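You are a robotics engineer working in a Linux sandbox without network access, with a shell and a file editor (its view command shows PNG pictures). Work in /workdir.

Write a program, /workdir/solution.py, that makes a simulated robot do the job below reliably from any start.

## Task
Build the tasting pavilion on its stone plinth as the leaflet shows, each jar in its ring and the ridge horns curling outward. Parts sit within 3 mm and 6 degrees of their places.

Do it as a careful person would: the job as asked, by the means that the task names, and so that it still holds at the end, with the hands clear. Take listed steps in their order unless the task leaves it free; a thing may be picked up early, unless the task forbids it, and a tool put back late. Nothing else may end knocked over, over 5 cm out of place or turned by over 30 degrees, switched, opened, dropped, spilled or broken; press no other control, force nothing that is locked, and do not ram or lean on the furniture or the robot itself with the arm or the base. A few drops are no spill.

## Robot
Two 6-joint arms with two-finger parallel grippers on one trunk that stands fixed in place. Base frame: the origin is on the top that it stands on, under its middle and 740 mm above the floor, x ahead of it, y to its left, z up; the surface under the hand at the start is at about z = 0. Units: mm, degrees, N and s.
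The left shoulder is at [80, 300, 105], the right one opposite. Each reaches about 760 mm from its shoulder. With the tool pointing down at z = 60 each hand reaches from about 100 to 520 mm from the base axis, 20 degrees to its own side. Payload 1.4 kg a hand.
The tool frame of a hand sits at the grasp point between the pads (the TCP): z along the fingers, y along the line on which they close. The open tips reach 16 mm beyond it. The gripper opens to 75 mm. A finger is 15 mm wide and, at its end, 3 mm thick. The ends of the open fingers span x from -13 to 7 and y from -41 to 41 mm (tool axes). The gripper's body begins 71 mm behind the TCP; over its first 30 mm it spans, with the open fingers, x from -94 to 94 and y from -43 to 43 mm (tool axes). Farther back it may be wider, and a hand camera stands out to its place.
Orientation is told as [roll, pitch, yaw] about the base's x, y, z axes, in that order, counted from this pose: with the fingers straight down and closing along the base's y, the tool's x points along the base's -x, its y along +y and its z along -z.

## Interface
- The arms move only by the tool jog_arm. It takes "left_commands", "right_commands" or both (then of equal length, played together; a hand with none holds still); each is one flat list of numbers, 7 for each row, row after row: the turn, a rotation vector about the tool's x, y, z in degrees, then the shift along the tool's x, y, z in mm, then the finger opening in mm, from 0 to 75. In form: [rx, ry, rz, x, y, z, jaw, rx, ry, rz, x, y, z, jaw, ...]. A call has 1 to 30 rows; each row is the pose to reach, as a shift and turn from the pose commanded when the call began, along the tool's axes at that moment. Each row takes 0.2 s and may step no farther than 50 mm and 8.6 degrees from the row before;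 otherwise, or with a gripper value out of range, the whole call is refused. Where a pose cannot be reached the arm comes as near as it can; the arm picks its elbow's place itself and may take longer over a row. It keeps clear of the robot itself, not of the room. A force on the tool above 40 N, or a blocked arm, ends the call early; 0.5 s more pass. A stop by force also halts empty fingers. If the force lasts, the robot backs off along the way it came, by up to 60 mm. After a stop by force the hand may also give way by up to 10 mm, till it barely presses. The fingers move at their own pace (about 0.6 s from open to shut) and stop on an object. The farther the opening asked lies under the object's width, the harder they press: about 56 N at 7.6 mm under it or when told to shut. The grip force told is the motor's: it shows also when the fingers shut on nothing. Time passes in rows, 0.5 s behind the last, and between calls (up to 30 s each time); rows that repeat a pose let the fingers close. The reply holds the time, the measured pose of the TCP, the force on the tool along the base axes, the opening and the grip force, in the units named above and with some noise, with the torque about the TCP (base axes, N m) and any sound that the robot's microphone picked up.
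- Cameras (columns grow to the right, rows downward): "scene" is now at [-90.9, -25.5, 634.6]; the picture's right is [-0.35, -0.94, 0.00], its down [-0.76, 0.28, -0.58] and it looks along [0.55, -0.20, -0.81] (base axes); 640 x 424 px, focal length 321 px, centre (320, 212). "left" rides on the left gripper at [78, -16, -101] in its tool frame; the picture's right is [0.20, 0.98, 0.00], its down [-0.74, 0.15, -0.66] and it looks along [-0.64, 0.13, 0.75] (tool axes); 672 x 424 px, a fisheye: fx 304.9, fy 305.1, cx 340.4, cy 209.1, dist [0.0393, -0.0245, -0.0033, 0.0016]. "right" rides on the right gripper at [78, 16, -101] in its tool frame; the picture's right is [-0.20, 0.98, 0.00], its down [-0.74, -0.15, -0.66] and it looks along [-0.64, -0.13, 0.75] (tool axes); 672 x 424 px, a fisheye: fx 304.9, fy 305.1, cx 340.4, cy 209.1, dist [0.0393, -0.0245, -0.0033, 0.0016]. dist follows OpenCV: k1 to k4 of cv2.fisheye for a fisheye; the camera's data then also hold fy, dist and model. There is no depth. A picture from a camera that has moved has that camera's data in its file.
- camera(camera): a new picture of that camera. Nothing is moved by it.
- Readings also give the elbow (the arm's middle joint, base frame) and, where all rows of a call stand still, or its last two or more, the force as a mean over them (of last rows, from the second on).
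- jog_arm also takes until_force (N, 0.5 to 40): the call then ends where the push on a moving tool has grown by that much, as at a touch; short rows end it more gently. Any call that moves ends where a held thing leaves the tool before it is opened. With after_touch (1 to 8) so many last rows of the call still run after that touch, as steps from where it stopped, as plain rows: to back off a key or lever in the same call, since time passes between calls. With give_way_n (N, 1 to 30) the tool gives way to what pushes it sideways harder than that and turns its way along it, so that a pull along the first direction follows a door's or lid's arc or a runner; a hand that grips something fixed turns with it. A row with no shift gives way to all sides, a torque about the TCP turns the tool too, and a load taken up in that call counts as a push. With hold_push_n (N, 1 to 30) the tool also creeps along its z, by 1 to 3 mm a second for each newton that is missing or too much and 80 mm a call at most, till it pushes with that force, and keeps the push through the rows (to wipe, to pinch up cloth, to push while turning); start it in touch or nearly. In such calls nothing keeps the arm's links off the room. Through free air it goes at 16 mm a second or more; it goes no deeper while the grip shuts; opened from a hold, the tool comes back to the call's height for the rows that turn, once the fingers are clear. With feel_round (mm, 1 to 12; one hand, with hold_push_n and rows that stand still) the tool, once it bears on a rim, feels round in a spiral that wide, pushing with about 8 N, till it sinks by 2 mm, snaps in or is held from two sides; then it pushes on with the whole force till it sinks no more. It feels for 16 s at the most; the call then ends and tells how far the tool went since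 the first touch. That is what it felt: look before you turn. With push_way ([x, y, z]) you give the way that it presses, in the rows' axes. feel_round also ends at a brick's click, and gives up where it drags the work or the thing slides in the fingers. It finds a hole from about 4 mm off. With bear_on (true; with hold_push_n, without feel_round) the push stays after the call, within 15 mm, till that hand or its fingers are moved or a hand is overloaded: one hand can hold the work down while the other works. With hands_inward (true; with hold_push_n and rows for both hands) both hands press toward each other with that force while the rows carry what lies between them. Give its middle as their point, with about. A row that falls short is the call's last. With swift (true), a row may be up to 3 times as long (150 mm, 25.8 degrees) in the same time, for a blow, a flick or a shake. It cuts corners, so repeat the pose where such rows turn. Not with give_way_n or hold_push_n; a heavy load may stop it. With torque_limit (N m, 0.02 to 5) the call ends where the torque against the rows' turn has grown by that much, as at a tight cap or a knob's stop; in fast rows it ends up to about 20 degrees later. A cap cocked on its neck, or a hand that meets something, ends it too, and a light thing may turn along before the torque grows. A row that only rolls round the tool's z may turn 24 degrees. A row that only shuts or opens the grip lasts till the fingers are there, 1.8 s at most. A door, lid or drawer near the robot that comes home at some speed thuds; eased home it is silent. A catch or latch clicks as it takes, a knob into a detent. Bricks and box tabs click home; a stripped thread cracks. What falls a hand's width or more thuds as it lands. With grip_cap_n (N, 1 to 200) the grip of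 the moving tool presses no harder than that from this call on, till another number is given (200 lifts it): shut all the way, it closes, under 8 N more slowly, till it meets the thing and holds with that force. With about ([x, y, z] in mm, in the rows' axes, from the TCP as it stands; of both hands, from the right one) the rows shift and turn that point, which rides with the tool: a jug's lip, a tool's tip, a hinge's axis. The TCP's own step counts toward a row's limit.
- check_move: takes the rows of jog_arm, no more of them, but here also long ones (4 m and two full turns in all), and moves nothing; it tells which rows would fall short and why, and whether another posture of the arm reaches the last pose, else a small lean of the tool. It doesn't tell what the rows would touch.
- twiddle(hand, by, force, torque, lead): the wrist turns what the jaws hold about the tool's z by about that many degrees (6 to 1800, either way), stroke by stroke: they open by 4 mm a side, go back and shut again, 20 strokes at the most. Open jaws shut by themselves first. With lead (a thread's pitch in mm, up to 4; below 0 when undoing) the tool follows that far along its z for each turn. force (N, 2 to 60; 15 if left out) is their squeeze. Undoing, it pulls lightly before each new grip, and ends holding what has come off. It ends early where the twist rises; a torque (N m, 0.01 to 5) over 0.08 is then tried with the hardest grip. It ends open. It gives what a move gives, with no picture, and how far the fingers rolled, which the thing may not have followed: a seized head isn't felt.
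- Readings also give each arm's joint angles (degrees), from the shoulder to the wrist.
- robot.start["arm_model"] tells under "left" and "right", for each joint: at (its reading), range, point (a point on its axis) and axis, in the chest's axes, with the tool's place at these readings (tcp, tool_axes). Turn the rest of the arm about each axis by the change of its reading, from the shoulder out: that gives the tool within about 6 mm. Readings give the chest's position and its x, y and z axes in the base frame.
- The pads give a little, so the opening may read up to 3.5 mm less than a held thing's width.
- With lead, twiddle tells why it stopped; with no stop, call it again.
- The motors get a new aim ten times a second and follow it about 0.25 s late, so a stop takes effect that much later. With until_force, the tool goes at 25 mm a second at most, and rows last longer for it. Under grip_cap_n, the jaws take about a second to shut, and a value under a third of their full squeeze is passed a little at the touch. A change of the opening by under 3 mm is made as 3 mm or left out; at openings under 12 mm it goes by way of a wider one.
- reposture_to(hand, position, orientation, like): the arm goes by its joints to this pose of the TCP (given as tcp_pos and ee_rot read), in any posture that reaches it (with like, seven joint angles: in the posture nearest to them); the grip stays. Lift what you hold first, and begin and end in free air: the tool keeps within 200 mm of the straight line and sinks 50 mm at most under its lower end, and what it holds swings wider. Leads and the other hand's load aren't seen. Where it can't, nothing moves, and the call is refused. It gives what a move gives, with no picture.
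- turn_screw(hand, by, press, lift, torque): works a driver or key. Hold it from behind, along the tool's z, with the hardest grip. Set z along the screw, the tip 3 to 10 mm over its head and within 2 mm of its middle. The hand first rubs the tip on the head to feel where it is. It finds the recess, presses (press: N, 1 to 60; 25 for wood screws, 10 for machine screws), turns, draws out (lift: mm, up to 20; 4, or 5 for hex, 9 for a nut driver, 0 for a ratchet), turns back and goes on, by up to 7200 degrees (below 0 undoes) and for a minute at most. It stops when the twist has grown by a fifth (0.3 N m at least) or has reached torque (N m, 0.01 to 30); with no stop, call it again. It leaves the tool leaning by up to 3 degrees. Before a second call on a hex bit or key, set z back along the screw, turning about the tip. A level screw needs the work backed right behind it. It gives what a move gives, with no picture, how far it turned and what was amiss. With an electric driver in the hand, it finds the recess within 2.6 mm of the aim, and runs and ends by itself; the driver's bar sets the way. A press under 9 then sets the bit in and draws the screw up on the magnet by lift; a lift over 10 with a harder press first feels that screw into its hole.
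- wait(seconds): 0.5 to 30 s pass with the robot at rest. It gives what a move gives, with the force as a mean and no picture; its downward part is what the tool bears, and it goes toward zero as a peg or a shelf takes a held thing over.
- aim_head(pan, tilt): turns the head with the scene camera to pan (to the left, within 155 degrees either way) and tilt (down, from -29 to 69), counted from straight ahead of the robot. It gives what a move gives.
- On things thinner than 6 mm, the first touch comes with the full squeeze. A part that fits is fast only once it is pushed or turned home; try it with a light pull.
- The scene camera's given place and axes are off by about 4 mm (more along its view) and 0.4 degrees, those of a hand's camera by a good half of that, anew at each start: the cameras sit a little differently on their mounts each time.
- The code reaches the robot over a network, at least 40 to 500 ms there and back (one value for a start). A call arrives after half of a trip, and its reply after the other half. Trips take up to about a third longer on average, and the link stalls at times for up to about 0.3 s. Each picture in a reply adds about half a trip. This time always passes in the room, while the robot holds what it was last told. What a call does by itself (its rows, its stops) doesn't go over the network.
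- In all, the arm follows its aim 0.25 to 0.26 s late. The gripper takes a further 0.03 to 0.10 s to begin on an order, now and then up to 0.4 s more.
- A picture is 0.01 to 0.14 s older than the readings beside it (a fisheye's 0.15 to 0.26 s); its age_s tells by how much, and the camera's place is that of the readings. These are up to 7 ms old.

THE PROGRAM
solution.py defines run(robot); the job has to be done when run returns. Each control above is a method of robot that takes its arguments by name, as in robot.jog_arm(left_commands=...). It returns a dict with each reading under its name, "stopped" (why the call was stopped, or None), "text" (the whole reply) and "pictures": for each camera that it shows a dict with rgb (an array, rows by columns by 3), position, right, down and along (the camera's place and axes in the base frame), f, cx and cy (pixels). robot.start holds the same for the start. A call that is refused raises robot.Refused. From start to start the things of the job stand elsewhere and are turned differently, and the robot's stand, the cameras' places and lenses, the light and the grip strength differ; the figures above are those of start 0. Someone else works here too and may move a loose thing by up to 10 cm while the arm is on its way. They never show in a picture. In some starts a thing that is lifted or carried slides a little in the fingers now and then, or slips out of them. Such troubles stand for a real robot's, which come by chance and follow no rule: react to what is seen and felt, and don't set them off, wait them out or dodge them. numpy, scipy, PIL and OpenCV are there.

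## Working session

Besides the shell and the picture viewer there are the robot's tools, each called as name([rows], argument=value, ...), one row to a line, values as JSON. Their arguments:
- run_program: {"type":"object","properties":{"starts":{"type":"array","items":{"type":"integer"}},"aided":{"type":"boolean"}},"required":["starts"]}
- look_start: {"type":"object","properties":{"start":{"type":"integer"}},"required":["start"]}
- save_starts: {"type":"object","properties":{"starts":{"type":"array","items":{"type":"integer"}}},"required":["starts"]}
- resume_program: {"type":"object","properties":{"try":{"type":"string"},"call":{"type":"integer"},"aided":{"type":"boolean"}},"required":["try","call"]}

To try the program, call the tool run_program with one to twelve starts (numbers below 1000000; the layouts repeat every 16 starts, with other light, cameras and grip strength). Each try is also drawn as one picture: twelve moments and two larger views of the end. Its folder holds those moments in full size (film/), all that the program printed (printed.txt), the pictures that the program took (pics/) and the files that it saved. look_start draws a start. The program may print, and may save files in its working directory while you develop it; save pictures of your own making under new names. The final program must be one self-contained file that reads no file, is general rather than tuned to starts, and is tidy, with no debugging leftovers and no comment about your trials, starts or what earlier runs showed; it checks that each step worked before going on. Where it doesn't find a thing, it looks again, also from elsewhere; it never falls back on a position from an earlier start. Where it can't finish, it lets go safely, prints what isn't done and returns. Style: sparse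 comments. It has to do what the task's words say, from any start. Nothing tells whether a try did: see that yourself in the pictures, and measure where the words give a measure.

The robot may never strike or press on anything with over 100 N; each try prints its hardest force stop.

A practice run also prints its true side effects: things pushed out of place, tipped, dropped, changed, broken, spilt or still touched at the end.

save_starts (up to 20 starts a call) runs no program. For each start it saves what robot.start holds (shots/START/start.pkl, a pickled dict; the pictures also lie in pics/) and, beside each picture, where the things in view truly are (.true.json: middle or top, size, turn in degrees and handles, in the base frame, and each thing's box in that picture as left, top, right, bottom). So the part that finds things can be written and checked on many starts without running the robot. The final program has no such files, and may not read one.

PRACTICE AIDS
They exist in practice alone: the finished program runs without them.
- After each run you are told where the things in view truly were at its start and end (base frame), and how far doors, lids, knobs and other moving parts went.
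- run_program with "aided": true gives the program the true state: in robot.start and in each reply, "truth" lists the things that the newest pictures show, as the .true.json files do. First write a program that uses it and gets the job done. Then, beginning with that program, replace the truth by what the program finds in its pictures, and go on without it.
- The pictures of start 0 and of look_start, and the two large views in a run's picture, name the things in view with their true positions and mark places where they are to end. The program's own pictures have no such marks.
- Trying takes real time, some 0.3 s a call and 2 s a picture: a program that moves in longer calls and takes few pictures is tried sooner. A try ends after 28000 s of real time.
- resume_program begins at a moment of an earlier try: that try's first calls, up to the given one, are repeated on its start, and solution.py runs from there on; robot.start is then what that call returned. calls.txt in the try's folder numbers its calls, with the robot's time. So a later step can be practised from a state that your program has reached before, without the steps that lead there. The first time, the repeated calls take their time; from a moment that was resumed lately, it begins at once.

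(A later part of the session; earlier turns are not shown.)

run_program(starts=[0,1,2])

```text
start 0: the program ran to its end; ended at 1083 s after 584 calls; force stops 0; side effects: none; picture: runs/014_start0/film.png
truly, at the start (base frame, mm): teak post middle [294.0, 128.0, 79.0], turned -90.0 degrees; teak post middle [295.0, 68.0, 79.0], turned -90.0 degrees; teak post middle [295.0, 8.0, 79.0], turned -90.0 degrees; teak post middle [295.0, -52.0, 79.0], turned -90.0 degrees; jam tasting jar middle [503.0, -306.0, 32.0], turned 1.0 degrees; choco tasting jar middle [581.0, -364.0, 32.0], turned -53.0 degrees; long beam middle [403.0, 8.0, 6.0], turned -90.0 degrees; long beam middle [149.0, 156.0, 6.0], turned 92.0 degrees; short beam middle [479.0, 34.0, 6.0], turned 86.0 degrees; short beam middle [400.0, -119.0, 6.0], turned 5.0 degrees; wide roof middle [297.0, -621.0, 31.0], turned 168.0 degrees; steep roof middle [562.0, -542.0, 37.0], turned 64.0 degrees; ridge horn middle [245.0, -13.0, 27.0], turned -90.0 degrees; ridge horn middle [245.0, -68.0, 27.0], turned -90.0 degrees; tasting sign middle [242.0, 98.0, 35.0], turned -90.0 degrees; stone plinth middle [307.0, -300.0, 21.0], turned -90.0 degrees
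truly, at the end (base frame, mm): teak post middle [272.0, -230.0, 89.0], turned -180.0 degrees; teak post middle [272.0, -370.0, 89.0], turned -179.0 degrees; teak post middle [368.0, -230.0, 89.0], turned -180.0 degrees; teak post middle [368.0, -370.0, 89.0], turned -179.0 degrees; jam tasting jar middle [320.0, -272.0, 52.0], turned -1.0 degrees; choco tasting jar middle [320.0, -326.0, 52.0], turned -49.0 degrees; long beam middle [273.0, -300.0, 141.0], turned 90.0 degrees; short beam middle [320.0, -229.0, 153.0], turned 0.0 degrees; wide roof middle [321.0, -300.0, 168.0], turned -90.0 degrees; steep roof middle [320.0, -300.0, 224.0], turned 90.0 degrees; ridge horn middle [320.0, -270.0, 266.0], turned 90.0 degrees; ridge horn middle [320.0, -329.0, 266.0], turned -90.0 degrees; tasting sign middle [225.0, -299.0, 45.0], turned 90.0 degrees
h9.0: side 0.67 up 8.43
      off h9.0: side 0.39 up 9.79
      off h0.0: side 0.97 up 3.52
      off h0.0: side 0.97 up 3.52
the sign did not go in; trying again
  route - r*:3l21@[ 231. -306.]
    look 208 n535 right plin(430,0.70,0.98,2.7) sign(137,0.67,0.83,0.6) wide!(90,0.52,0.00,3.5)
    look 209 n537 right plin(423,0.69,0.97,1.6) sign(137,0.65,0.79,0.6) wide!(107,0.62,0.00,5.0)
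    look 210 n539 scene plin(146,0.75,0.77,0.1) sign(28,0.74,0.93,0.3)
    look 211 n540 right plin(432,0.69,0.97,2.6) sign(137,0.65,0.85,0.4) wide!(93,0.52,0.00,3.0) gree!(81,0.60,0.29,1.1)
    look 212 n543 left plin(478,0.69,0.86,1.3) sign(63,0.74,0.67,1.8)
      off h9.0: side 0.38 up 11.60
      off h0.0: side 0.52 up 3.53
      off h0.0: side 0.52 up 3.53
the sign did not go in; trying again
  route - r*:3l21@[ 231. -306.]
    look 213 n548 right plin(428,0.70,0.97,2.8) sign(136,0.68,0.81,0.7) wide!(92,0.53,0.00,2.7)
    look 214 n550 right plin(423,0.70,0.97,0.9) sign(135,0.63,0.85,1.1) wide!(112,0.65,0.00,2.7)
    look 215 n552 scene plin(146,0.76,0.82,0.1) sign(28,0.74,0.98,0.1)
    look 216 n553 right plin(431,0.70,0.98,0.7) sign(137,0.66,0.84,0.5) wide!(94,0.51,0.05,2.8) gree!(81,0.61,0.24,0.7)
    look 217 n556 left plin(473,0.70,0.90,1.3) sign(61,0.74,0.68,1.7)
      off h9.0: side 0.50 up 11.11
      off h0.0: side 0.95 up 3.22
      off h0.0: side 0.95 up 3.22
the sign did not go in; trying again
  route - r*:3l21@[ 231. -306.]
    look 218 n561 right plin(433,0.69,0.97,2.9) sign(136,0.66,0.85,0.7) wide!(93,0.52,0.00,2.8) gree!(81,0.61,0.27,0.7)
    look 219 n563 right plin(423,0.70,0.96,0.5) sign(135,0.63,0.84,0.9) wide!(111,0.64,0.00,2.4)
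    look 220 n565 scene plin(143,0.76,0.82,0.1) sign(28,0.73,0.94,0.3)
    look 221 n566 right plin(434,0.69,0.96,3.7) sign(136,0.68,0.84,0.7) wide!(92,0.50,0.00,3.5)
    look 222 n569 left plin(481,0.69,0.91,1.3) sign(67,0.75,0.71,1.0)
      off h9.0: side 1.34 up 10.91
      off h9.0: side 1.36 up 9.82
      off h9.0: side 0.58 up 8.97
      off h9.0: side 0.38 up 9.19
      off h0.0: side 1.07 up 1.73
      off h0.0: side 1.06 up 1.54
      off h0.0: side 0.93 up 1.29
    look 223 n579 right plin(437,0.70,0.95,0.5) sign(133,0.61,0.85,2.0) wide!(32,0.55,0.00,1.8) gree!(81,0.59,0.26,0.6)
      off h0.0: side 0.53 up 1.10
      off h0.0: side 0.53 up 1.10
  release [0.53 1.1 ] [-5.5, 0.4, 12.1]
    look 224 n583 right sign(136,0.75,0.86,1.4)
  put sign [ 0.05 -0.44 -0.03 -0.04 -0.13 -0.1 ]
DONE 584 1082.6 1222.3054325580597

start 1: the program ran to its end; ended at 358 s after 171 calls; force stops 0; side effects: joglo jam is still touched; picture: runs/014_start1/film.png
truly, at the start (base frame, mm): teak post middle [183.0, 133.0, 79.0], turned -67.0 degrees; teak post middle [207.0, 78.0, 79.0], turned -67.0 degrees; teak post middle [230.0, 22.0, 79.0], turned -67.0 degrees; teak post middle [253.0, -33.0, 79.0], turned -67.0 degrees; jam tasting jar middle [456.0, -680.0, 32.0], turned -173.0 degrees; choco tasting jar middle [662.0, -479.0, 32.0], turned -90.0 degrees; long beam middle [383.0, -9.0, 6.0], turned 75.0 degrees; long beam middle [511.0, -271.0, 6.0], turned -68.0 degrees; short beam middle [510.0, 73.0, 6.0], turned -68.0 degrees; short beam middle [416.0, 211.0, 6.0], turned -118.0 degrees; wide roof middle [193.0, -551.0, 31.0], turned -78.0 degrees; steep roof middle [444.0, -501.0, 37.0], turned -116.0 degrees; ridge horn middle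 [192.0, -16.0, 27.0], turned -67.0 degrees; ridge horn middle [213.0, -66.0, 27.0], turned -67.0 degrees; tasting sign middle [146.0, 85.0, 35.0], turned -67.0 degrees; stone plinth middle [307.0, -250.0, 21.0], turned -90.0 degrees
truly, at the end (base frame, mm): teak post middle [183.0, 133.0, 79.0], turned -67.0 degrees; teak post middle [207.0, 78.0, 79.0], turned -67.0 degrees; teak post middle [230.0, 22.0, 79.0], turned -67.0 degrees; teak post middle [253.0, -33.0, 79.0], turned -67.0 degrees; jam tasting jar middle [306.0, -227.0, 63.0], turned -110.0 degrees; choco tasting jar middle [662.0, -479.0, 32.0], turned -90.0 degrees; long beam middle [383.0, -9.0, 6.0], turned 75.0 degrees; long beam middle [511.0, -271.0, 6.0], turned -68.0 degrees; short beam middle [510.0, 73.0, 6.0], turned -68.0 degrees; short beam middle [416.0, 211.0, 6.0], turned -118.0 degrees; wide roof middle [193.0, -551.0, 31.0], turned -78.0 degrees; steep roof middle [444.0, -501.0, 37.0], turned -116.0 degrees; ridge horn middle [192.0, -16.0, 27.0], turned -67.0 degrees; ridge horn middle [213.0, -66.0, 27.0], turned -67.0 degrees; tasting sign middle [146.0, 85.0, 35.0], turned -67.0 degrees; stone plinth middle [307.0, -250.0, 21.0], turned -90.0 degrees
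      off h11.0: side 0.16 up 11.11
      off h0.0: side 6.09 up 5.25
      off h0.0: side 6.09 up 5.25
the red jar did not go in; trying again
  route - r*:0@[ 323. -224.]
    look 51 n123 right plin(772,0.66,0.90,0.6) red (105,0.52,0.68,1.3)
    look 52 n125 right plin(776,0.65,0.92,2.7) red (104,0.53,0.62,1.2)
    look 53 n127 scene plin(213,0.79,0.90,0.3) red !(7,0.63,1.00,0.8)
    look 54 n128 right plin(762,0.67,0.93,3.0) red (104,0.52,0.69,1.4)
    look 55 n131 left plin(592,0.71,0.89,0.6) red (72,0.42,0.68,1.0)
      off h0.0: side 7.74 up 17.80
the red jar slid in the fingers; trying again
  route - r*:0@[ 323. -224.]
    look 56 n135 right plin(775,0.64,0.90,1.2) red (107,0.52,0.56,0.7)
the red jar slid in the fingers; trying again
  route - r*:0@[ 323. -224.]
    look 57 n136 right plin(762,0.66,0.92,0.4) red (84,0.53,0.69,1.1)
    look 58 n138 right plin(776,0.66,0.93,2.3) red (86,0.53,0.65,0.9)
    look 59 n140 scene plin(213,0.79,0.89,0.2) red !(7,0.68,1.00,0.9)
    look 60 n141 right plin(766,0.67,0.91,0.6) red (85,0.50,0.71,0.8)
    look 61 n144 left plin(556,0.70,0.94,1.8) red (68,0.45,0.77,1.9)
      off h11.0: side 0.92 up 11.81
      off h11.0: side 1.39 up 11.86
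      off h11.0: side 1.03 up 11.78
      off h11.0: side 0.76 up 10.38
      off h11.0: side 1.14 up 11.16
      off h0.0: side 5.39 up 5.57
      off h0.0: side 5.39 up 5.57
the red jar did not go in; trying again
  route - r*:0@[ 323. -224.]
    look 62 n154 right plin(769,0.65,0.91,0.2) red (107,0.51,0.64,1.5)
    look 63 n156 right plin(767,0.66,0.93,1.9) red (86,0.51,0.62,0.9)
    look 64 n158 scene plin(214,0.79,0.89,0.2) red !(7,0.68,1.00,0.6)
    look 65 n159 right plin(762,0.66,0.93,0.8) red (107,0.49,0.67,1.4)
    look 66 n162 left plin(599,0.71,0.92,0.8) red !(70,0.34,0.75,2.3)
      off h11.0: side 1.61 up 14.23
      off h11.0: side 0.71 up 11.94
      off h11.0: side 0.85 up 11.32
      off h11.0: side 2.01 up 9.79
      off h11.0: side 1.40 up 13.01
      off h0.0: side 5.82 up 5.83
      off h0.0: side 5.82 up 5.83
the red jar did not go in; trying again
Traceback (most recent call last):
  File "solution.py", line 1904, in run
    B.build()
    ~~~~~~~^^
  File "solution.py", line 1818, in build
    self.fill(kind, goal)
    ~~~~~~~~~^^^^^^^^^^^^
  File "solution.py", line 1862, in g
    r = f(s, *a, **k)
  File "solution.py", line 1802, in fill
    raise Lost(f'the {kind} would not go into its place')
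<run_path>.Lost: the red jar would not go into its place

start 2: the program ran to its end; ended at 462 s after 235 calls; force stops 0; side effects: joglo long1 is still touched; picture: runs/014_start2/film.png
truly, at the start (base frame, mm): teak post middle [271.0, 175.0, 79.0], turned -89.0 degrees; teak post middle [272.0, 115.0, 79.0], turned -89.0 degrees; teak post middle [273.0, 55.0, 79.0], turned -89.0 degrees; teak post middle [274.0, -5.0, 79.0], turned -89.0 degrees; jam tasting jar middle [570.0, -485.0, 32.0], turned -7.0 degrees; choco tasting jar middle [471.0, -301.0, 32.0], turned -52.0 degrees; long beam middle [346.0, 78.0, 6.0], turned -73.0 degrees; long beam middle [416.0, 82.0, 6.0], turned -89.0 degrees; short beam middle [161.0, -87.0, 6.0], turned -82.0 degrees; short beam middle [358.0, 282.0, 6.0], turned 142.0 degrees; wide roof middle [389.0, -554.0, 31.0], turned 178.0 degrees; steep roof middle [620.0, -349.0, 37.0], turned -52.0 degrees; ridge horn middle [223.0, 34.0, 27.0], turned -89.0 degrees; ridge horn middle [224.0, -21.0, 27.0], turned -89.0 degrees; tasting sign middle [219.0, 144.0, 35.0], turned -89.0 degrees; stone plinth middle [307.0, -200.0, 21.0], turned -90.0 degrees
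truly, at the end (base frame, mm): teak post middle [272.0, -130.0, 89.0], turned 179.0 degrees; teak post middle [272.0, -270.0, 89.0], turned 180.0 degrees; teak post middle [368.0, -130.0, 89.0], turned -179.0 degrees; teak post middle [368.0, -270.0, 89.0], turned -178.0 degrees; jam tasting jar middle [319.0, -173.0, 52.0], turned 43.0 degrees; choco tasting jar middle [320.0, -227.0, 52.0], turned -34.0 degrees; long beam middle [344.0, 79.0, 25.0], turned -74.0 degrees; long beam middle [416.0, 82.0, 6.0], turned -89.0 degrees; short beam middle [161.0, -87.0, 6.0], turned -82.0 degrees; short beam middle [358.0, 282.0, 6.0], turned 142.0 degrees; wide roof middle [389.0, -554.0, 31.0], turned 178.0 degrees; steep roof middle [620.0, -349.0, 37.0], turned -52.0 degrees; ridge horn middle [223.0, 34.0, 27.0], turned -89.0 degrees; ridge horn middle [224.0, -21.0, 27.0], turned -89.0 degrees; tasting sign middle [219.0, 144.0, 35.0], turned -89.0 degrees; parts holder middle [247.0, 85.0, 15.0], turned -89.0 degrees
,3.9)
    look 75 n198 left rack(378,0.69,0.98,1.7) post(138,0.70,0.75,3.0)
    look 76 n200 left rack(414,0.69,0.93,3.2) post(153,0.72,0.83,1.3)
    look 77 n206 left post(133,0.62,0.94,3.2)
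  took post 15.1 in hand [-0.36 -0.03 -1.05 -0.79 -0.74 -1.36]
  route - l*:0@[ 275. -135.]
    look 78 n208 left plin(265,0.68,0.93,3.1) post(134,0.57,0.96,1.4)
    look 79 n210 left plin(509,0.69,0.91,2.9) post(135,0.57,0.96,1.8)
    look 80 n212 scene plin(296,0.78,0.86,0.2) post(19,0.72,0.94,1.0)
    look 81 n213 left plin(539,0.68,0.93,3.2) post(135,0.53,0.96,1.4)
    doubt 0.29
      off h26.0: side 1.80 up 24.59
      off h26.0: side 2.76 up 25.11
      off h26.0: side 1.52 up 24.13
      off h26.0: side 0.69 up 27.69
      off h26.0: side 1.77 up 25.55
      off h15.0: side 0.67 up 16.49
      off h0.0: side 1.58 up 0.39
      off h0.0: side 1.58 up 0.39
    look 82 n221 left plin(571,0.67,0.94,1.1) post(110,0.57,0.94,1.1)
      off h0.0: side 0.45 up 0.53
      off h0.0: side 0.45 up 0.53
  release [0.45 0.53] [0.4, -0.2, 1.2]
    look 83 n224 left post(142,0.52,0.94,1.6)
  put post [ 0.02  0.19  0.02  0.1   0.26 -0.7 ]
== long beam n224 t440 real403
    look 84 n225 scene 
  route l24:0@[346.  74.] l24:0@[140. 120.] r27:3@[140. 120.] r27:5l2@[ 372. -204.]
    look 85 n227 left long(80,0.73,0.91,1.5)
    look 86 n229 left long(180,0.70,0.96,1.5)
    look 87 n231 left long(187,0.70,0.96,1.1)
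    look 88 n235 left long(124,0.67,0.92,3.1)
  took long beam 16.8 in hand [ 0.27 -0.56 -3.15 -2.27  1.69  0.34]
no way to move the long beam; trying again
no way to move the long beam; trying again
no way to move the long beam; trying again
no way to move the long beam; trying again
no way to move the long beam; trying again
no way to move the long beam; trying again
no way to move the long beam; trying again
no way to move the long beam; trying again
no way to move the long beam; trying again
no way to move the long beam; trying again
no way to move the long beam; trying again
no way to move the long beam; trying again
no way to move the long beam; trying again
Traceback (most recent call last):
  File "solution.py", line 1904, in run
    B.build()
    ~~~~~~~^^
  File "solution.py", line 1818, in build
    self.fill(kind, goal)
    ~~~~~~~~~^^^^^^^^^^^^
  File "solution.py", line 1862, in g
    r = f(s, *a, **k)
  File "solution.py", line 1802, in fill
    raise Lost(f'the {kind} would not go into its place')
<run_path>.Lost: the long beam would not go into its place
```

View /workdir/runs/014_start0/film.png

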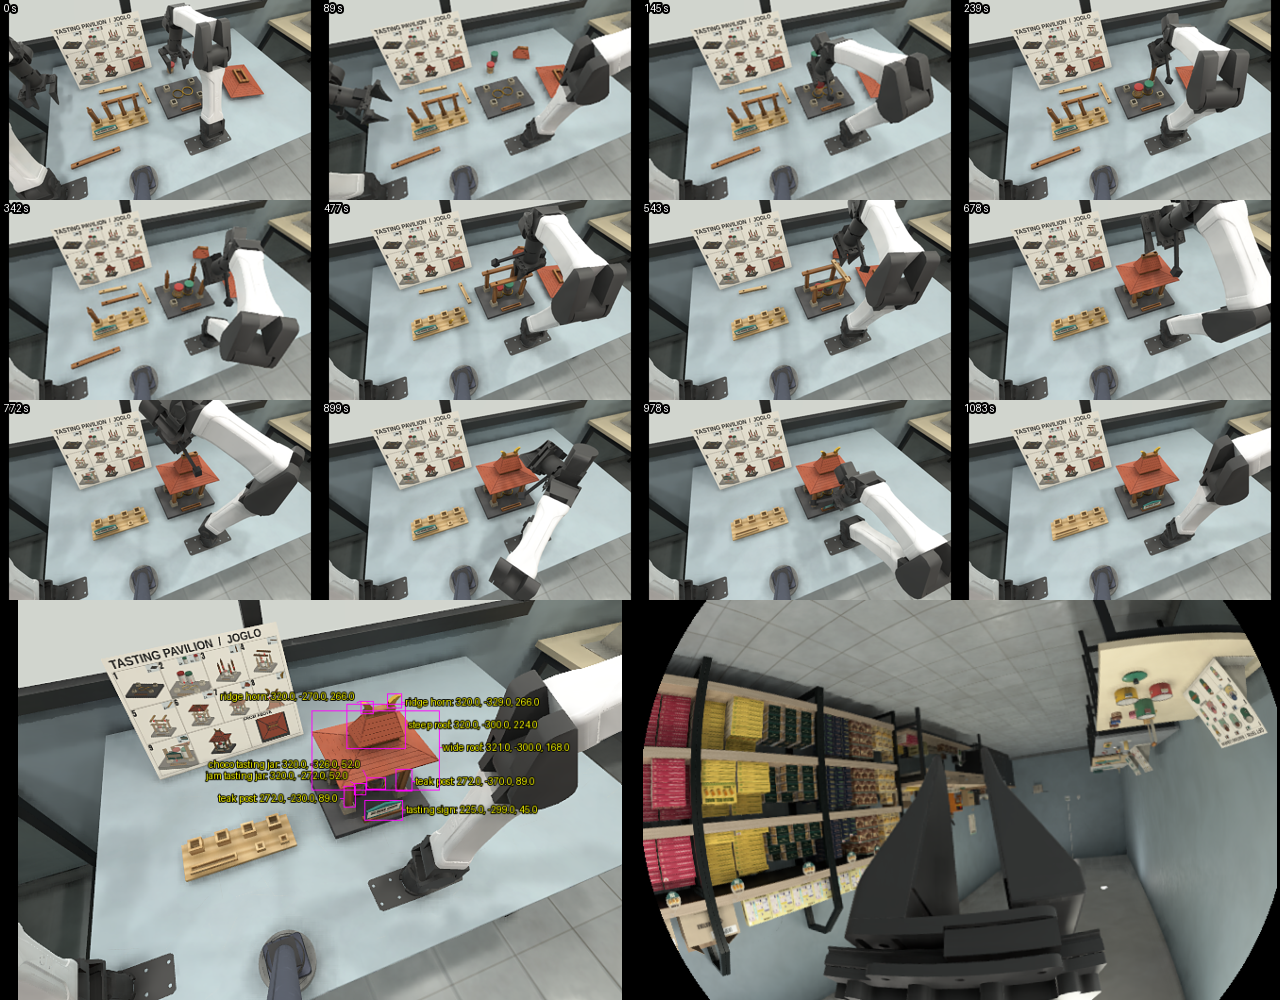

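```bash
cd /workdir && cat > dev/brief.sh <<'E'
#!/bin/bash
# brief.sh RUNDIR : the story of a run in few lines
grep -v "look \|  off \|doubt\|route - \|release\|^  File\|^    \|Traceback" /workdir/runs/$1/printed.txt | sed 's/; trying again//; s/ real[0-9]*//; s/in hand//; s/  */ /g' | cut -c1-150 | uniq -c | sed 's/^ *1 //' | awk '/^==/{printf "\n"} {printf "%s |", $0} END{print ""}' | sed 's/ put [a-z ]*\[[^]]*\]/ put/g'
E
chmod +x dev/brief.sh; dev/brief.sh 014_start0; sed -n '/== horn/,/== sign/p' runs/014_start0/printed.txt | grep -v "  off" | cut -c1-130
```

```text
== red jar n42 t120 | route r2:-0@[ 509. -312.] r2:0@[ 326. -279.] | took red jar 43.2 [ 0.4 0.1 -1.59 0.2 -0.04 -0.2 ] | put |
== green jar n72 t170 | route r2:0@[ 588. -370.] r2:0@[ 326. -333.] | took green jar 43.2 [ 1.69 -0.06 1.12 -0. 0.77 0.03] | put |
== post n99 t211 | route r8:1@[300. -58.] r8:0@[ 374. -376.] | took post 14.9 [ 0.67 -0.02 -0.61 0.47 -0.75 0.21] | put |
== post n125 t254 | route r8:1@[300. 2.] r8:0@[ 374. -236.] | took post 15.1 [-1.35 -0.04 -1. -0.07 -0.78 -0.18] | put |
== post n149 t293 | route r8:0@[299. 61.] r8:0@[ 278. -376.] | took post 15.1 [-1.07 0.05 -0.28 0.01 -1.06 0.71] | put |
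== post n178 t342 | route r8:0@[299. 121.] r8:0@[ 278. -236.] | took post 15.1 [ 1.54 0.32 -3.8 1.8 -2.21 1.53] | put |
== long beam n206 t390 | route r24:0@[153. 150.] r24:6l6@[ 374. -305.] | took long beam 16.9 [ 1.39 0.31 -1.42 1.74 1.23 0.12] | put |
== long beam n236 t441 | route r31:2@[408. 3.] r31:7l6@[ 278. -306.] | took long beam 16.9 [-0.53 0.01 -0.38 1.28 0.06 -0.26] | put |
== short beam n263 t491 | route r18:1@[ 405. -124.] r18:1@[ 326. -376.] | took short beam 16.9 [-1.2 -0.15 -0.01 -0.2 -0.16 0.1 ] | put |
== short beam n292 t542 | route r19:2@[484. 28.] r19:2@[ 326. -236.] | took short beam 16.7 [-0.9 -0.03 0.24 -0.21 -0.29 0.08] | put |
== wide roof n321 t589 | route r4:1@[ 303. -627.] r4:1@[ 326. -306.] | took wide roof 14.8 [-0.02 -0.72 -0.71 0.12 0.29 -0.28] | put |
== steep roof n351 t637 | route r2:0@[ 568. -548.] r2:1@[ 326. -306.] | took steep roof 63.2 [ 0.71 0.03 0.72 0.35 0.25 -0.24] | put |
== horn n377 t678 | route r1:0@[250. -13.] r1:1@[250. -14.] r16:4@[250. -14.] r16:5@[ 327. -281.] | took horn 7.2 [ 0.06 -0.01 -0.64 0.45 -1.16 0.3 ] | put | route r16:4@[249. -13.] r16:5@[ 327. -281.] | took horn 10.1 [1.5 0.85 0.18 6.26 0.92 0.19] | put |
== horn n444 t807 | route r12:6@[251. -68.] r12:4@[ 326. -329.] | took horn 9.4 [ 2.3 -1.01 0.77 -3.47 -0.6 1.16] |no free path |out of reach | route r23:4@[ 326. -330.] r23:4@[ 327. -330.] | took horn 10.3 [ 0.41 -1.37 1.24 -1.29 -2.13 4.42] | put |
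== sign n495 t898 | route r12:1@[247. 93.] r12:3l21@[ 231. -306.] | took sign 4.0 [-1.05 0.11 -1.01 0.82 -1.22 0.02] |      4 the sign did not go in | put |DONE 584 1082.6 1222.3054325580597 |
== horn n377 t678 real667
    look 150 n378 scene 
  route r1:0@[250. -13.] r1:1@[250. -14.] r16:4@[250. -14.] r16:5@[ 327. -281.]
    look 151 n381 right rack(560,0.70,0.94,1.4) horn(20,0.76,0.96,0.3)
    look 152 n383 right rack(565,0.66,0.97,0.8) horn(33,0.67,0.98,0.8)
    look 153 n385 right rack(572,0.68,0.97,0.6) horn(37,0.72,0.96,0.3)
    look 154 n391 right horn(37,0.64,0.64,1.4)
  took horn 7.2 in hand [ 0.06 -0.01 -0.64  0.45 -1.16  0.3 ]
  route - r*:1@[250. -14.] r16:4@[250. -14.] r16:5@[ 327. -282.]
    look 155 n392 right rack(569,0.68,0.95,0.6) horn(37,0.64,0.63,0.4)
    look 156 n395 right rack(853,0.72,0.96,1.6) horn(37,0.60,0.88,1.5)
    look 157 n397 scene rack(214,0.74,0.97,0.5) horn!(0,0.00,0.00,0.0)
    look 158 n398 right rack(825,0.71,0.95,3.5) horn(37,0.65,0.92,0.9)
    doubt 0.49
    look 159 n405 right rack(760,0.72,0.97,0.4) horn(24,0.71,0.97,1.7)
  release [0.41 0.6 ] [1.0, 2.5, 5.3]
    look 160 n408 right horn(31,0.69,0.95,1.7)
  put horn [-0.31 -0.44 -0.05  0.68 -0.12  0.64]
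    look 161 n409 scene 
  route r16:4@[249. -13.] r16:5@[ 327. -281.]
    look 162 n411 right rack(790,0.72,0.97,1.2) horn(32,0.68,0.94,0.7)
    look 163 n413 right rack(531,0.71,0.98,2.1) horn(39,0.73,0.81,1.5)
    look 164 n415 right rack(538,0.70,0.88,1.6) horn(34,0.75,0.85,0.9)
    look 165 n422 right horn(48,0.73,0.86,2.1)
  took horn 10.1 in hand [1.5  0.85 0.18 6.26 0.92 0.19]
  route - r*:2@[ 327. -281.]
    look 166 n424 right stee(86,0.76,0.82,2.7) horn(46,0.72,0.86,0.9)
    look 167 n426 right stee(208,0.72,0.93,1.0) horn(46,0.70,0.87,1.3)
    look 168 n428 scene stee(55,0.72,0.93,0.5) horn!(0,0.00,0.00,0.0)
    look 169 n429 right stee(214,0.72,0.91,1.0) horn(46,0.69,0.87,1.0)
    doubt 0.66
    look 170 n432 left stee(94,0.72,0.97,1.3) horn(28,0.70,0.72,1.8)
    look 171 n441 right stee(216,0.72,0.93,0.2) horn(34,0.62,0.86,0.4)
  release [0.42 0.73] [-0.4, 0.1, 1.7]
    look 172 n444 right horn(44,0.76,0.67,1.2)
  put horn [-0.21  0.01  0.06  0.23 -0.01  1.21]
== horn n444 t807 real810
    look 173 n445 scene 
  route r12:6@[251. -68.] r12:4@[ 326. -329.]
    look 174 n447 right rack(59,0.76,0.83,3.1) horn!(8,0.75,0.93,1.6)
    look 175 n449 right rack(373,0.74,0.98,0.6) horn(39,0.74,0.68,1.7)
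    look 176 n451 right rack(395,0.72,0.97,2.7) horn(40,0.69,0.61,1.7)
    look 177 n458 right horn(53,0.73,0.64,1.9)
  took horn 9.4 in hand [ 2.3  -1.01  0.77 -3.47 -0.6   1.16]
  route - r*:1@[ 326. -330.]
no free path; trying again
  route - r*:1@[ 326. -330.]
    look 178 n461 right stee(52,0.78,0.85,2.9) horn(54,0.74,0.87,2.9) horn!(23,0.76,0.19,1.9)
    look 179 n463 right stee(188,0.72,0.93,2.6) horn(49,0.75,0.90,2.8)
    look 180 n465 scene stee(81,0.75,0.90,0.9) horn(16,0.72,0.59,0.3)
    look 181 n466 right stee(197,0.72,0.90,1.0) horn(48,0.76,0.89,1.8)
    doubt 0.48
    look 182 n470 right stee(188,0.75,0.95,0.7) horn(37,0.76,0.91,1.5)
  release [0.48 0.23] [-0.6, -1.0, 2.2]
out of reach; trying again
    look 183 n472 scene 
  route r23:4@[ 326. -330.] r23:4@[ 327. -330.]
    look 184 n473 right plin!(0,0.00,0.00,0.0) horn(39,0.78,0.86,1.6)
    look 185 n475 right plin!(0,0.00,0.00,0.0) horn(37,0.77,0.80,1.7)
    look 186 n477 right plin!(0,0.00,0.00,0.0) horn(36,0.73,0.75,3.9)
    look 187 n482 right horn(62,0.70,0.69,3.9)
  took horn 10.3 in hand [ 0.41 -1.37  1.24 -1.29 -2.13  4.42]
  route - r*:1@[ 327. -330.]
    look 188 n483 right stee(120,0.76,0.97,1.3) horn(63,0.72,0.69,1.0)
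    look 189 n485 right stee(113,0.76,0.97,1.7) horn(63,0.72,0.69,0.3)
    look 190 n487 scene stee(78,0.76,0.91,0.7) horn(14,0.74,0.64,1.0)
    look 191 n488 right stee(122,0.76,0.97,3.3) horn(63,0.71,0.67,0.3)
    doubt 0.53
    look 192 n492 right stee(136,0.75,0.98,1.2) horn(30,0.67,0.75,0.6)
  release [1.4  0.61] [-0.4, -1.2, 0.3]
    look 193 n495 right horn(31,0.75,0.79,2.2)
  put horn [-0.06 -0.14  0.03  0.06  0.06 -1.23]
== sign n495 t898 real955
```

```bash
cd /workdir && ls && wc -l src/*.py dev/* && cat mk.sh rs.sh dev/brief.sh && ls runs | tail -8
```

```text
dev
mk.sh
mont.py
pics
rs.sh
runs
shots
solution.py
src
start0
v
   204 src/a_geometry.py
   184 src/b_parts.py
   254 src/c_robot.py
   318 src/d_vision.py
   163 src/e_world.py
   269 src/f_plan.py
   110 src/g_act.py
   318 src/h_build.py
    25 dev/aik.py
     2 dev/all6.sh
    79 dev/ba.py
     3 dev/brief.sh
  1793 dev/built.py
    17 dev/cal0.pkl
     0 dev/calx.pkl
    24 dev/cam.py
   423 dev/cams.pkl
    25 dev/cams3.pkl
    51 dev/core.py
    27 dev/e1.py
    39 dev/e2.py
    12 dev/e3.py
     7 dev/ed.py
    49 dev/ex.py
    31 dev/f1.pkl
    28 dev/f1.py
    22 dev/f2.py
    24 dev/f3.pkl
    11 dev/f3.py
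    20 dev/f4.py
    23 dev/f5.py
    17 dev/f6.py
   103 dev/fit.py
    11 dev/full.py
     6 dev/g1.py
    19 dev/g2.py
    16 dev/g3.py
    24 dev/g4.py
    33 dev/g5.py
    12 dev/g6.py
    13 dev/g7.py
    19 dev/g8.py
    11 dev/g9.py
     3 dev/grip.pkl
    40 dev/kin.py
   174 dev/lib.py
    12 dev/mont.py
    23 dev/p1.py
   184 dev/p2.py
    15 dev/p3.py
    68 dev/p4.py
   336 dev/p5.py
    36 dev/pars.py
    11 dev/parts0.py
    11 dev/parts1.py
    21 dev/parts2.py
    13 dev/rack.pkl
    77 dev/rec.py
    21 dev/resume.py
    85 dev/shape.py
     9 dev/t.py
    26 dev/t1.py
    16 dev/t10.py
     8 dev/t2.py
    11 dev/t3.py
     6 dev/t4.py
    20 dev/t5.py
    12 dev/t6.py
     5 dev/t7.py
     6 dev/t8.py
    13 dev/t9.py
    36 dev/u1.py
    19 dev/u2.py
     7 dev/u3.py
    15 dev/u4.py
    18 dev/u5.py
    29 dev/u6.py
    18 dev/w1.py
    80 dev/x1.py
    29 dev/x2.py
  6352 total
#!/bin/bash
cd /workdir; cat src/[a-z]_*.py dev/rec.py dev/$1.py > solution.py; python -m pyflakes solution.py 2>/dev/null | head; python -c "import solution"
#!/bin/bash
# rs.sh RUNDIR CALL
cd /workdir; ./mk.sh resume; python - <<P >> solution.py
import base64,zlib
print('CALL = $2\nCHECKPOINT = %r' % base64.b85encode(zlib.compress(open('runs/$1/ck_$2.pkl','rb').read())).decode())
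P
ls -la solution.py
#!/bin/bash
# brief.sh RUNDIR : the story of a run in few lines
grep -v "look \|  off \|doubt\|route - \|release\|^  File\|^    \|Traceback" /workdir/runs/$1/printed.txt | sed 's/; trying again//; s/ real[0-9]*//; s/in hand//; s/  */ /g' | cut -c1-150 | uniq -c | sed 's/^ *1 //' | awk '/^==/{printf "\n"} {printf "%s |", $0} END{print ""}' | sed 's/ put [a-z ]*\[[^]]*\]/ put/g'
011_start0
012_start0
013_start0
013_start1
013_start2
014_start0
014_start1
014_start2
```

```bash
cd /workdir && cat src/h_build.py
```

```text
# ---------------------------------------------------------------- the job

STEPS = ('red jar', 'green jar', 'post', 'long beam', 'short beam', 'wide roof', 'steep roof', 'horn', 'sign')


def misfit(kind, pose, wanted):
    """Distance and angle between two poses of a part, whichever way round it fits."""
    count = 360 if 'jar' in kind else FOLDS.get(kind, 2)
    middle = shift(*SHAPES[kind].middle)
    off = amount(inv(wanted @ turn(Z, np.arange(count) * 360 / count) @ middle) @ pose @ middle)
    best = off[norm(off[:, 3:], axis=1).argmin()]
    return np.array([norm(best[:3]), norm(best[3:])])


class Builder:
    def __init__(self, robot):
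        self.world = World(robot)
        self.hands = Hands(self.world)
        self.plan = self.hands.plan
        self.placed = {}

    def survey(self):
        world, hands, pictures = self.world, self.hands, self.world.robot.start['pictures']
        views = [world.picture(world.head, pictures['scene'])]
        for arm in world.arms:
            world.fit_fingers(world.picture(arm, pictures[arm.name]))
            hands.sync(arm)
            hands.follow(arm, [arm.q, np.r_[arm.q[0], PARKS[arm.name][1:]]])
        views.append(world.picture(world.head))
        for arm in world.arms:
            hands.follow(arm, [arm.q, PARKS[arm.name]])
        views.append(world.picture(world.head))
        for body in world.bodies:
            if body.local is None:
                world.find(body, views)
        world.map_table(views)

    def calibrate(self, arm, targets):
        """Looks at the targets from the postures whose errors are least known."""
        world = self.world
        for k, target in enumerate(targets):
            margin = 50. if k < 2 else 30.
            point = carry(target.pose(), target.shape.middle[None])[0]
            q, eyes = self.plan.vantages(arm, point, (300, 340) if k < 1 else (200, 250, 300), tilts=range(0, 70, 12))
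            ok = self.plan.clearance(arm, q, 75., within=margin + 1) > margin
            q = q[ok & (abs(q[:, 4] - 90) < 50)]
            if len(q):
                q = RANDOM.permutation(q)[:40]
                doubt = [arm.doubt(angles, target) for angles in q]
                self.hands.go(arm, q[np.argmax(doubt) if k else np.argmin(abs(q[:, 4:] - (90, 0)).sum(1))], margin)
                view = world.look(arm, [target])
                if k < 3:
                    world.fit_fingers(view)
        self.hands.park(arm)

    # ------------------------------------------------------------ finding things again

    def overlook(self, place):
        """A view of a place from above by a free hand, if one can get there."""
        world, hands = self.world, self.hands
        point = np.array([place[0], place[1], 10.])
        for arm in sorted(world.arms, key=lambda arm: abs(point[1] - 300 * arm.side) + RANDOM.normal(0, 100)):
            q, eyes = self.plan.vantages(arm, point, (230, 280, 330), tilts=range(0, 50, 12))
            for i in RANDOM.permutation(len(q))[:0 if arm.held else 80]:
                if self.plan.clearance(arm, q[i], arm.jaw, within=36.)[0] > 35 and world.shows(eyes[i], point):
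                    with suppress(Trouble):
                        hands.go(arm, q[i], 25.)
                        return world.look(arm)

    def guesses(self, body, near):
        """Places at which to look for a thing, the likeliest first."""
        world = self.world
        for within in 170., 900.:
            for arm in world.arms:
                with suppress(Trouble):
                    self.hands.park(arm)
            if world.find(body, [world.look(world.head)], near, within, fallen=True):
                place, body.local = place_of(body.pose()), None
                yield place
            yield near
        yield from sorted(itertools.product((170, 360, 550), range(-660, 340, 190), [0]), key=lambda p: norm(p - near))

    def regain(self, body, near, arm=None):
        """Finds a thing that was moved or has fallen."""
        world = self.world
        body.parent = body.local = None
        self.placed.pop(body, None)
        if arm and world.find(body, [world.look(arm)], near, 130., fallen=True):
            return
        for place in self.guesses(body, near):
            view = self.overlook(place)
            if view and world.find(body, [view], place, 200., fallen=True):
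                return
        raise Lost(f'the {body.kind} was not found')

    def review(self):
        """Looks over the table for things that have been moved."""
        world = self.world
        view = world.look(world.head)
        for body, match in view.matches.items():
            if body.parent is None and match.size > 20 and not match.used and body.local[2, 2] > .9:
                was = body.local
                if not world.find(body, [view], place_of(was), 130.):
                    body.put(None, was, 3 * ON_TABLE)

    # ------------------------------------------------------------ one part

    def watch(self, body, hold):
        """Checks that the part lies where the hand is going."""
        matches = self.world.look(hold.arm, [body, body.root()]).matches
        match = matches[body]
        if match.size > 15 and not match.used:
            raise Missing(body if matches[body.root()].used else body.root())
        if (misfit(body.kind, body.pose(), hold.seat.pose()) > 8).any():
            raise Trouble(f'the {body.kind} has moved')
        hold.seat = body.seat()
        return match.used

    def take(self, body, hold):
        hands, arm, grip = self.hands, hold.arm, hold.grip
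        hands.park(self.world.other(arm))
        hands.grip(arm, grip.opening)
        for short in 90., 0.:
            hands.reach(arm, hold.clear(), short)
            seen = self.watch(body, hold)
        try:
            hands.glide(arm, hold.clear(.4), step=4.)
            if not (self.watch(body, hold) or seen):
                raise Missing(body)
            hands.glide(arm, hold.tool(), step=3.)
            for _ in range(3):
                if norm(place_of(hold.tool()) - place_of(arm.pose())) > (.8 if body.kind == 'horn' else 1.5):
                    hands.glide(arm, hold.clear(.3), hold.tool(), step=3.)
            if carry(body.pose(), body.shape.corners)[:, 2].max() < 10:
                hands.glide(arm, shift(z=-2.8) @ hold.tool(), step=2.)
            local = inv(arm.pose()) @ body.pose()
            hands.grip(arm, 0)
            if not self.holding(arm, grip):
                raise Trouble(f'the fingers missed the {body.kind}')
        except Trouble:
            hands.grip(arm, grip.opening)
            hands.glide(arm, hold.clear())
            raise
        nominal = inv(hold.fold @ grip.pose)
        slide = amount(inv(PADS) @ local @ inv(nominal) @ PADS) * (1, 0, 1, 0, 1, 0)
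        sd = IN_HAND * ((1.5, 3, 1.5, 6, 2, 2) if body.kind == 'horn' and grip.width > 10 else 1)
        body.put(arm, PADS @ motion(slide) @ inv(PADS) @ nominal, sd, PADS)
        arm.held, body.grip = body, Grip(inv(body.local), grip.width, grip.opening)
        self.placed.pop(body, None)
        hands.glide(arm, *hold.tool(np.linspace(0, hold.seat.depth + HOVER + RUN_UP, 4)[1:]), step=4.)
        self.world.look(arm, [body])
        body.grip.pose = inv(body.local)

    @staticmethod
    def holding(arm, grip):
        return max(grip.width - 4.5, 1.5) < arm.jaw < grip.width + 3.5

    def inspect(self, body, hold, source):
        """Looks at the part in the hand and at its seat, and tells whether the part showed."""
        seen = self.world.look(source, [body, hold.seat.parent]).matches[body].used
        slid = amount(inv(PADS) @ body.local @ body.grip.pose @ PADS)
        body.grip.pose = inv(body.local)
        if norm(slid[:3]) > 3 or norm(slid[3:]) > 4:
            raise Trouble(f'the {body.kind} slid in the fingers')
        return seen

    @staticmethod
    def offset(body, hold, height):
        """How far the part's foot is beside its way into the seat, and how high it is."""
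        foot = body.shape.corners[body.shape.corners[:, 2] < 3]
        wanted, higher = hold.seat.way(hold.lean, [height, height + 1])
        off = carry(inv(wanted) @ body.pose(), foot) - carry(hold.fold, foot)
        up = unit(place_of(inv(wanted) @ higher))
        return norm(off - np.outer(off @ up, up), axis=1).max(), height + (off @ up).mean()

    def doubt(self, body, seat):
        """The largest sideways uncertainty of the part's foot over its seat."""
        A = (adjoint(inv(body.pose())) @ (body.jacobian() - seat.parent.jacobian()))[:2]
        return np.sqrt(np.linalg.eigvalsh(A @ self.world.filter.P @ A.T)[-1])

    def peer(self, body, hold):
        """Lets the other hand's camera look across the line of sight of this one's."""
        world, arm = self.world, self.world.other(hold.arm)
        point = place_of(body.pose())
        q, eyes = self.plan.vantages(arm, point, (170, 220, 280, 340))
        sight, own = unit(point - place_of(eyes)), unit(point - place_of(hold.arm.eye()))
        merit = abs(sight @ own) + norm(point - place_of(eyes), axis=1) / 400 + abs(sight[:, 2] + .3) / 2
        load = carry(body.pose(), body.shape.cloud)
        for i in np.argsort(merit)[:120]:
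            centres, radii = (np.concatenate(part) for part in zip(*arm.spheres(q[i])))
            if self.plan.clearance(arm, q[i], arm.jaw, within=26.)[0] < 25 or (cdist(load, centres) - radii).min() < 25:
                continue
            if world.shows(eyes[i], point, body):
                self.hands.go(arm, q[i])
                try:
                    return self.inspect(body, hold, arm)
                finally:
                    self.hands.park(arm)

    def give(self, body, hold, wary):
        world, hands, arm, seat = self.world, self.hands, hold.arm, hold.seat
        top, entered = seat.depth + HOVER, max(seat.depth - 7, 0)
        for short in 60., 0.:
            hands.reach(arm, hold.tool(top + RUN_UP), short)
            seen = self.inspect(body, hold, arm)
        try:
            hands.glide(arm, hold.tool(top), step=3.)
            if seat.parent:
                seen = self.inspect(body, hold, world.head) | self.inspect(body, hold, arm) | seen
                if wary or not seen or self.doubt(body, seat) > .55:
                    self.peer(body, hold)
            for _ in range(5):
                if self.offset(body, hold, top)[0] < (.5 if seat.parent else 2):
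                    break
                hands.glide(arm, hold.tool(top + RUN_UP), hold.tool(top), step=3.)
            hands.glide(arm, *hold.tool(np.linspace(top, entered, 3)[1:]), step=2.5)
            if self.offset(body, hold, entered)[1] > .55 * seat.depth + .45 * entered:
                raise Jammed(f'the {body.kind} did not go in')
            hands.glide(arm, *hold.tool(np.linspace(entered, -.8, 3)[1:]), step=2.5)
            for _ in range(2):
                if self.offset(body, hold, 0)[1] > .4:
                    hands.glide(arm, hold.tool(-1.5), step=2.5)
            if seat.parent:
                arm.strain()
                self.inspect(body, hold, arm)
                if self.offset(body, hold, 0)[1] > 2.2:
                    raise Jammed(f'the {body.kind} did not go home')
        except Trouble:
            if self.holding(arm, body.grip):
                hands.glide(arm, *hold.tool([max(self.offset(body, hold, 0)[1], top), top + RUN_UP]))
            arm.unsettle()
            raise
        self.release(body, hold)

    def release(self, body, hold):
        hands, arm, seat = self.hands, hold.arm, hold.seat
        hands.grip(arm, hold.grip.opening)
        arm.held = body.grip = None
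        sd = IN_SEAT if seat.parent else ON_TABLE * ((6, 6, 1, 1, 1, 20) if isinstance(seat, Tipple) else 1)
        body.put(seat.parent, seat.local @ hold.fold, sd)
        body.depth = seat.depth
        if isinstance(seat, (Slot, Tipple)):
            hands.glide(arm, hold.last(), step=2.)
        hands.glide(arm, hold.clear(.3), hold.clear(), step=4.)
        arm.unsettle()
        for source in arm, self.world.head:
            match = self.world.look(source, [body]).matches[body]
            if match.used and match.size > 12:
                return
        raise Missing(body)

    def sits(self, body, seat):
        return body.known() and not body.grip and (misfit(body.kind, body.pose(), seat.pose()) < (2.6, 5.5)).all()

    def choose(self, kind, goals, avoid):
        """The part of this kind that is easiest to bring, with its route."""
        options = []
        for body in sorted(self.world.all(kind), key=lambda body: body.grip is None):
            if body not in self.placed and body.known():
                try:
                    holds = self.plan.route(body, goals, avoid)
                except Trouble:
                    if body.grip:
                        return body, self.plan.route(body, self.plan.stops(body))
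                    continue
                if body.grip or body.parent and body.parent is goals[0].parent:
                    return body, holds
                options.append((sum(hold.cost + LEG for hold in holds), len(options), body, holds))
        if not options:
            raise Lost(f'no way to bring the {kind}')
        return min(options)[2:]

    def fill(self, kind, goal):
        """Brings a part to its place, starting afresh from what is seen after each trouble."""
        world, avoid, wary = self.world, [], False
        for _ in range(14):
            body = take = give = None
            try:
                if not any(arm.held for arm in world.arms):
                    self.review()
                body, (take, give, *_) = self.choose(kind, [goal], avoid)
                if take:
                    self.take(body, take)
                    continue
                self.give(body, give, wary)
                if self.sits(body, goal):
                    self.placed[body] = goal
                    return
            except Lost:
                raise
            except Trouble as trouble:
                print(f'{trouble}; trying again')
                wary |= isinstance(trouble, Jammed)
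                if body and body.grip and not self.holding(body.parent, body.grip):
                    arm, near = body.parent, place_of(body.pose())
                    arm.held = body.grip = None
                    self.regain(body, near)
                elif isinstance(trouble, Missing):
                    self.regain(trouble.body, place_of(trouble.body.pose()), (take or give).arm)
        raise Lost(f'the {kind} would not go into its place')

    def prepare(self):
        world = self.world
        self.survey()
        missing = [body for body in world.bodies if not body.known() and body is not world.leaflet]
        for body in missing:
            if not body.known():
                self.regain(body, np.array([350., -150, 0]))
        right, left = world.arms
        self.calibrate(right, [world.plinth] * 4 + [world.rack, world.all('wide roof')[0], world.plinth])
        self.calibrate(left, [world.rack, world.plinth] * 3)

    def build(self):
        for kind in STEPS:
            for goal in goals(self.world, kind):
                self.fill(kind, goal)
        for arm in self.world.arms:
            self.hands.park(arm)
```

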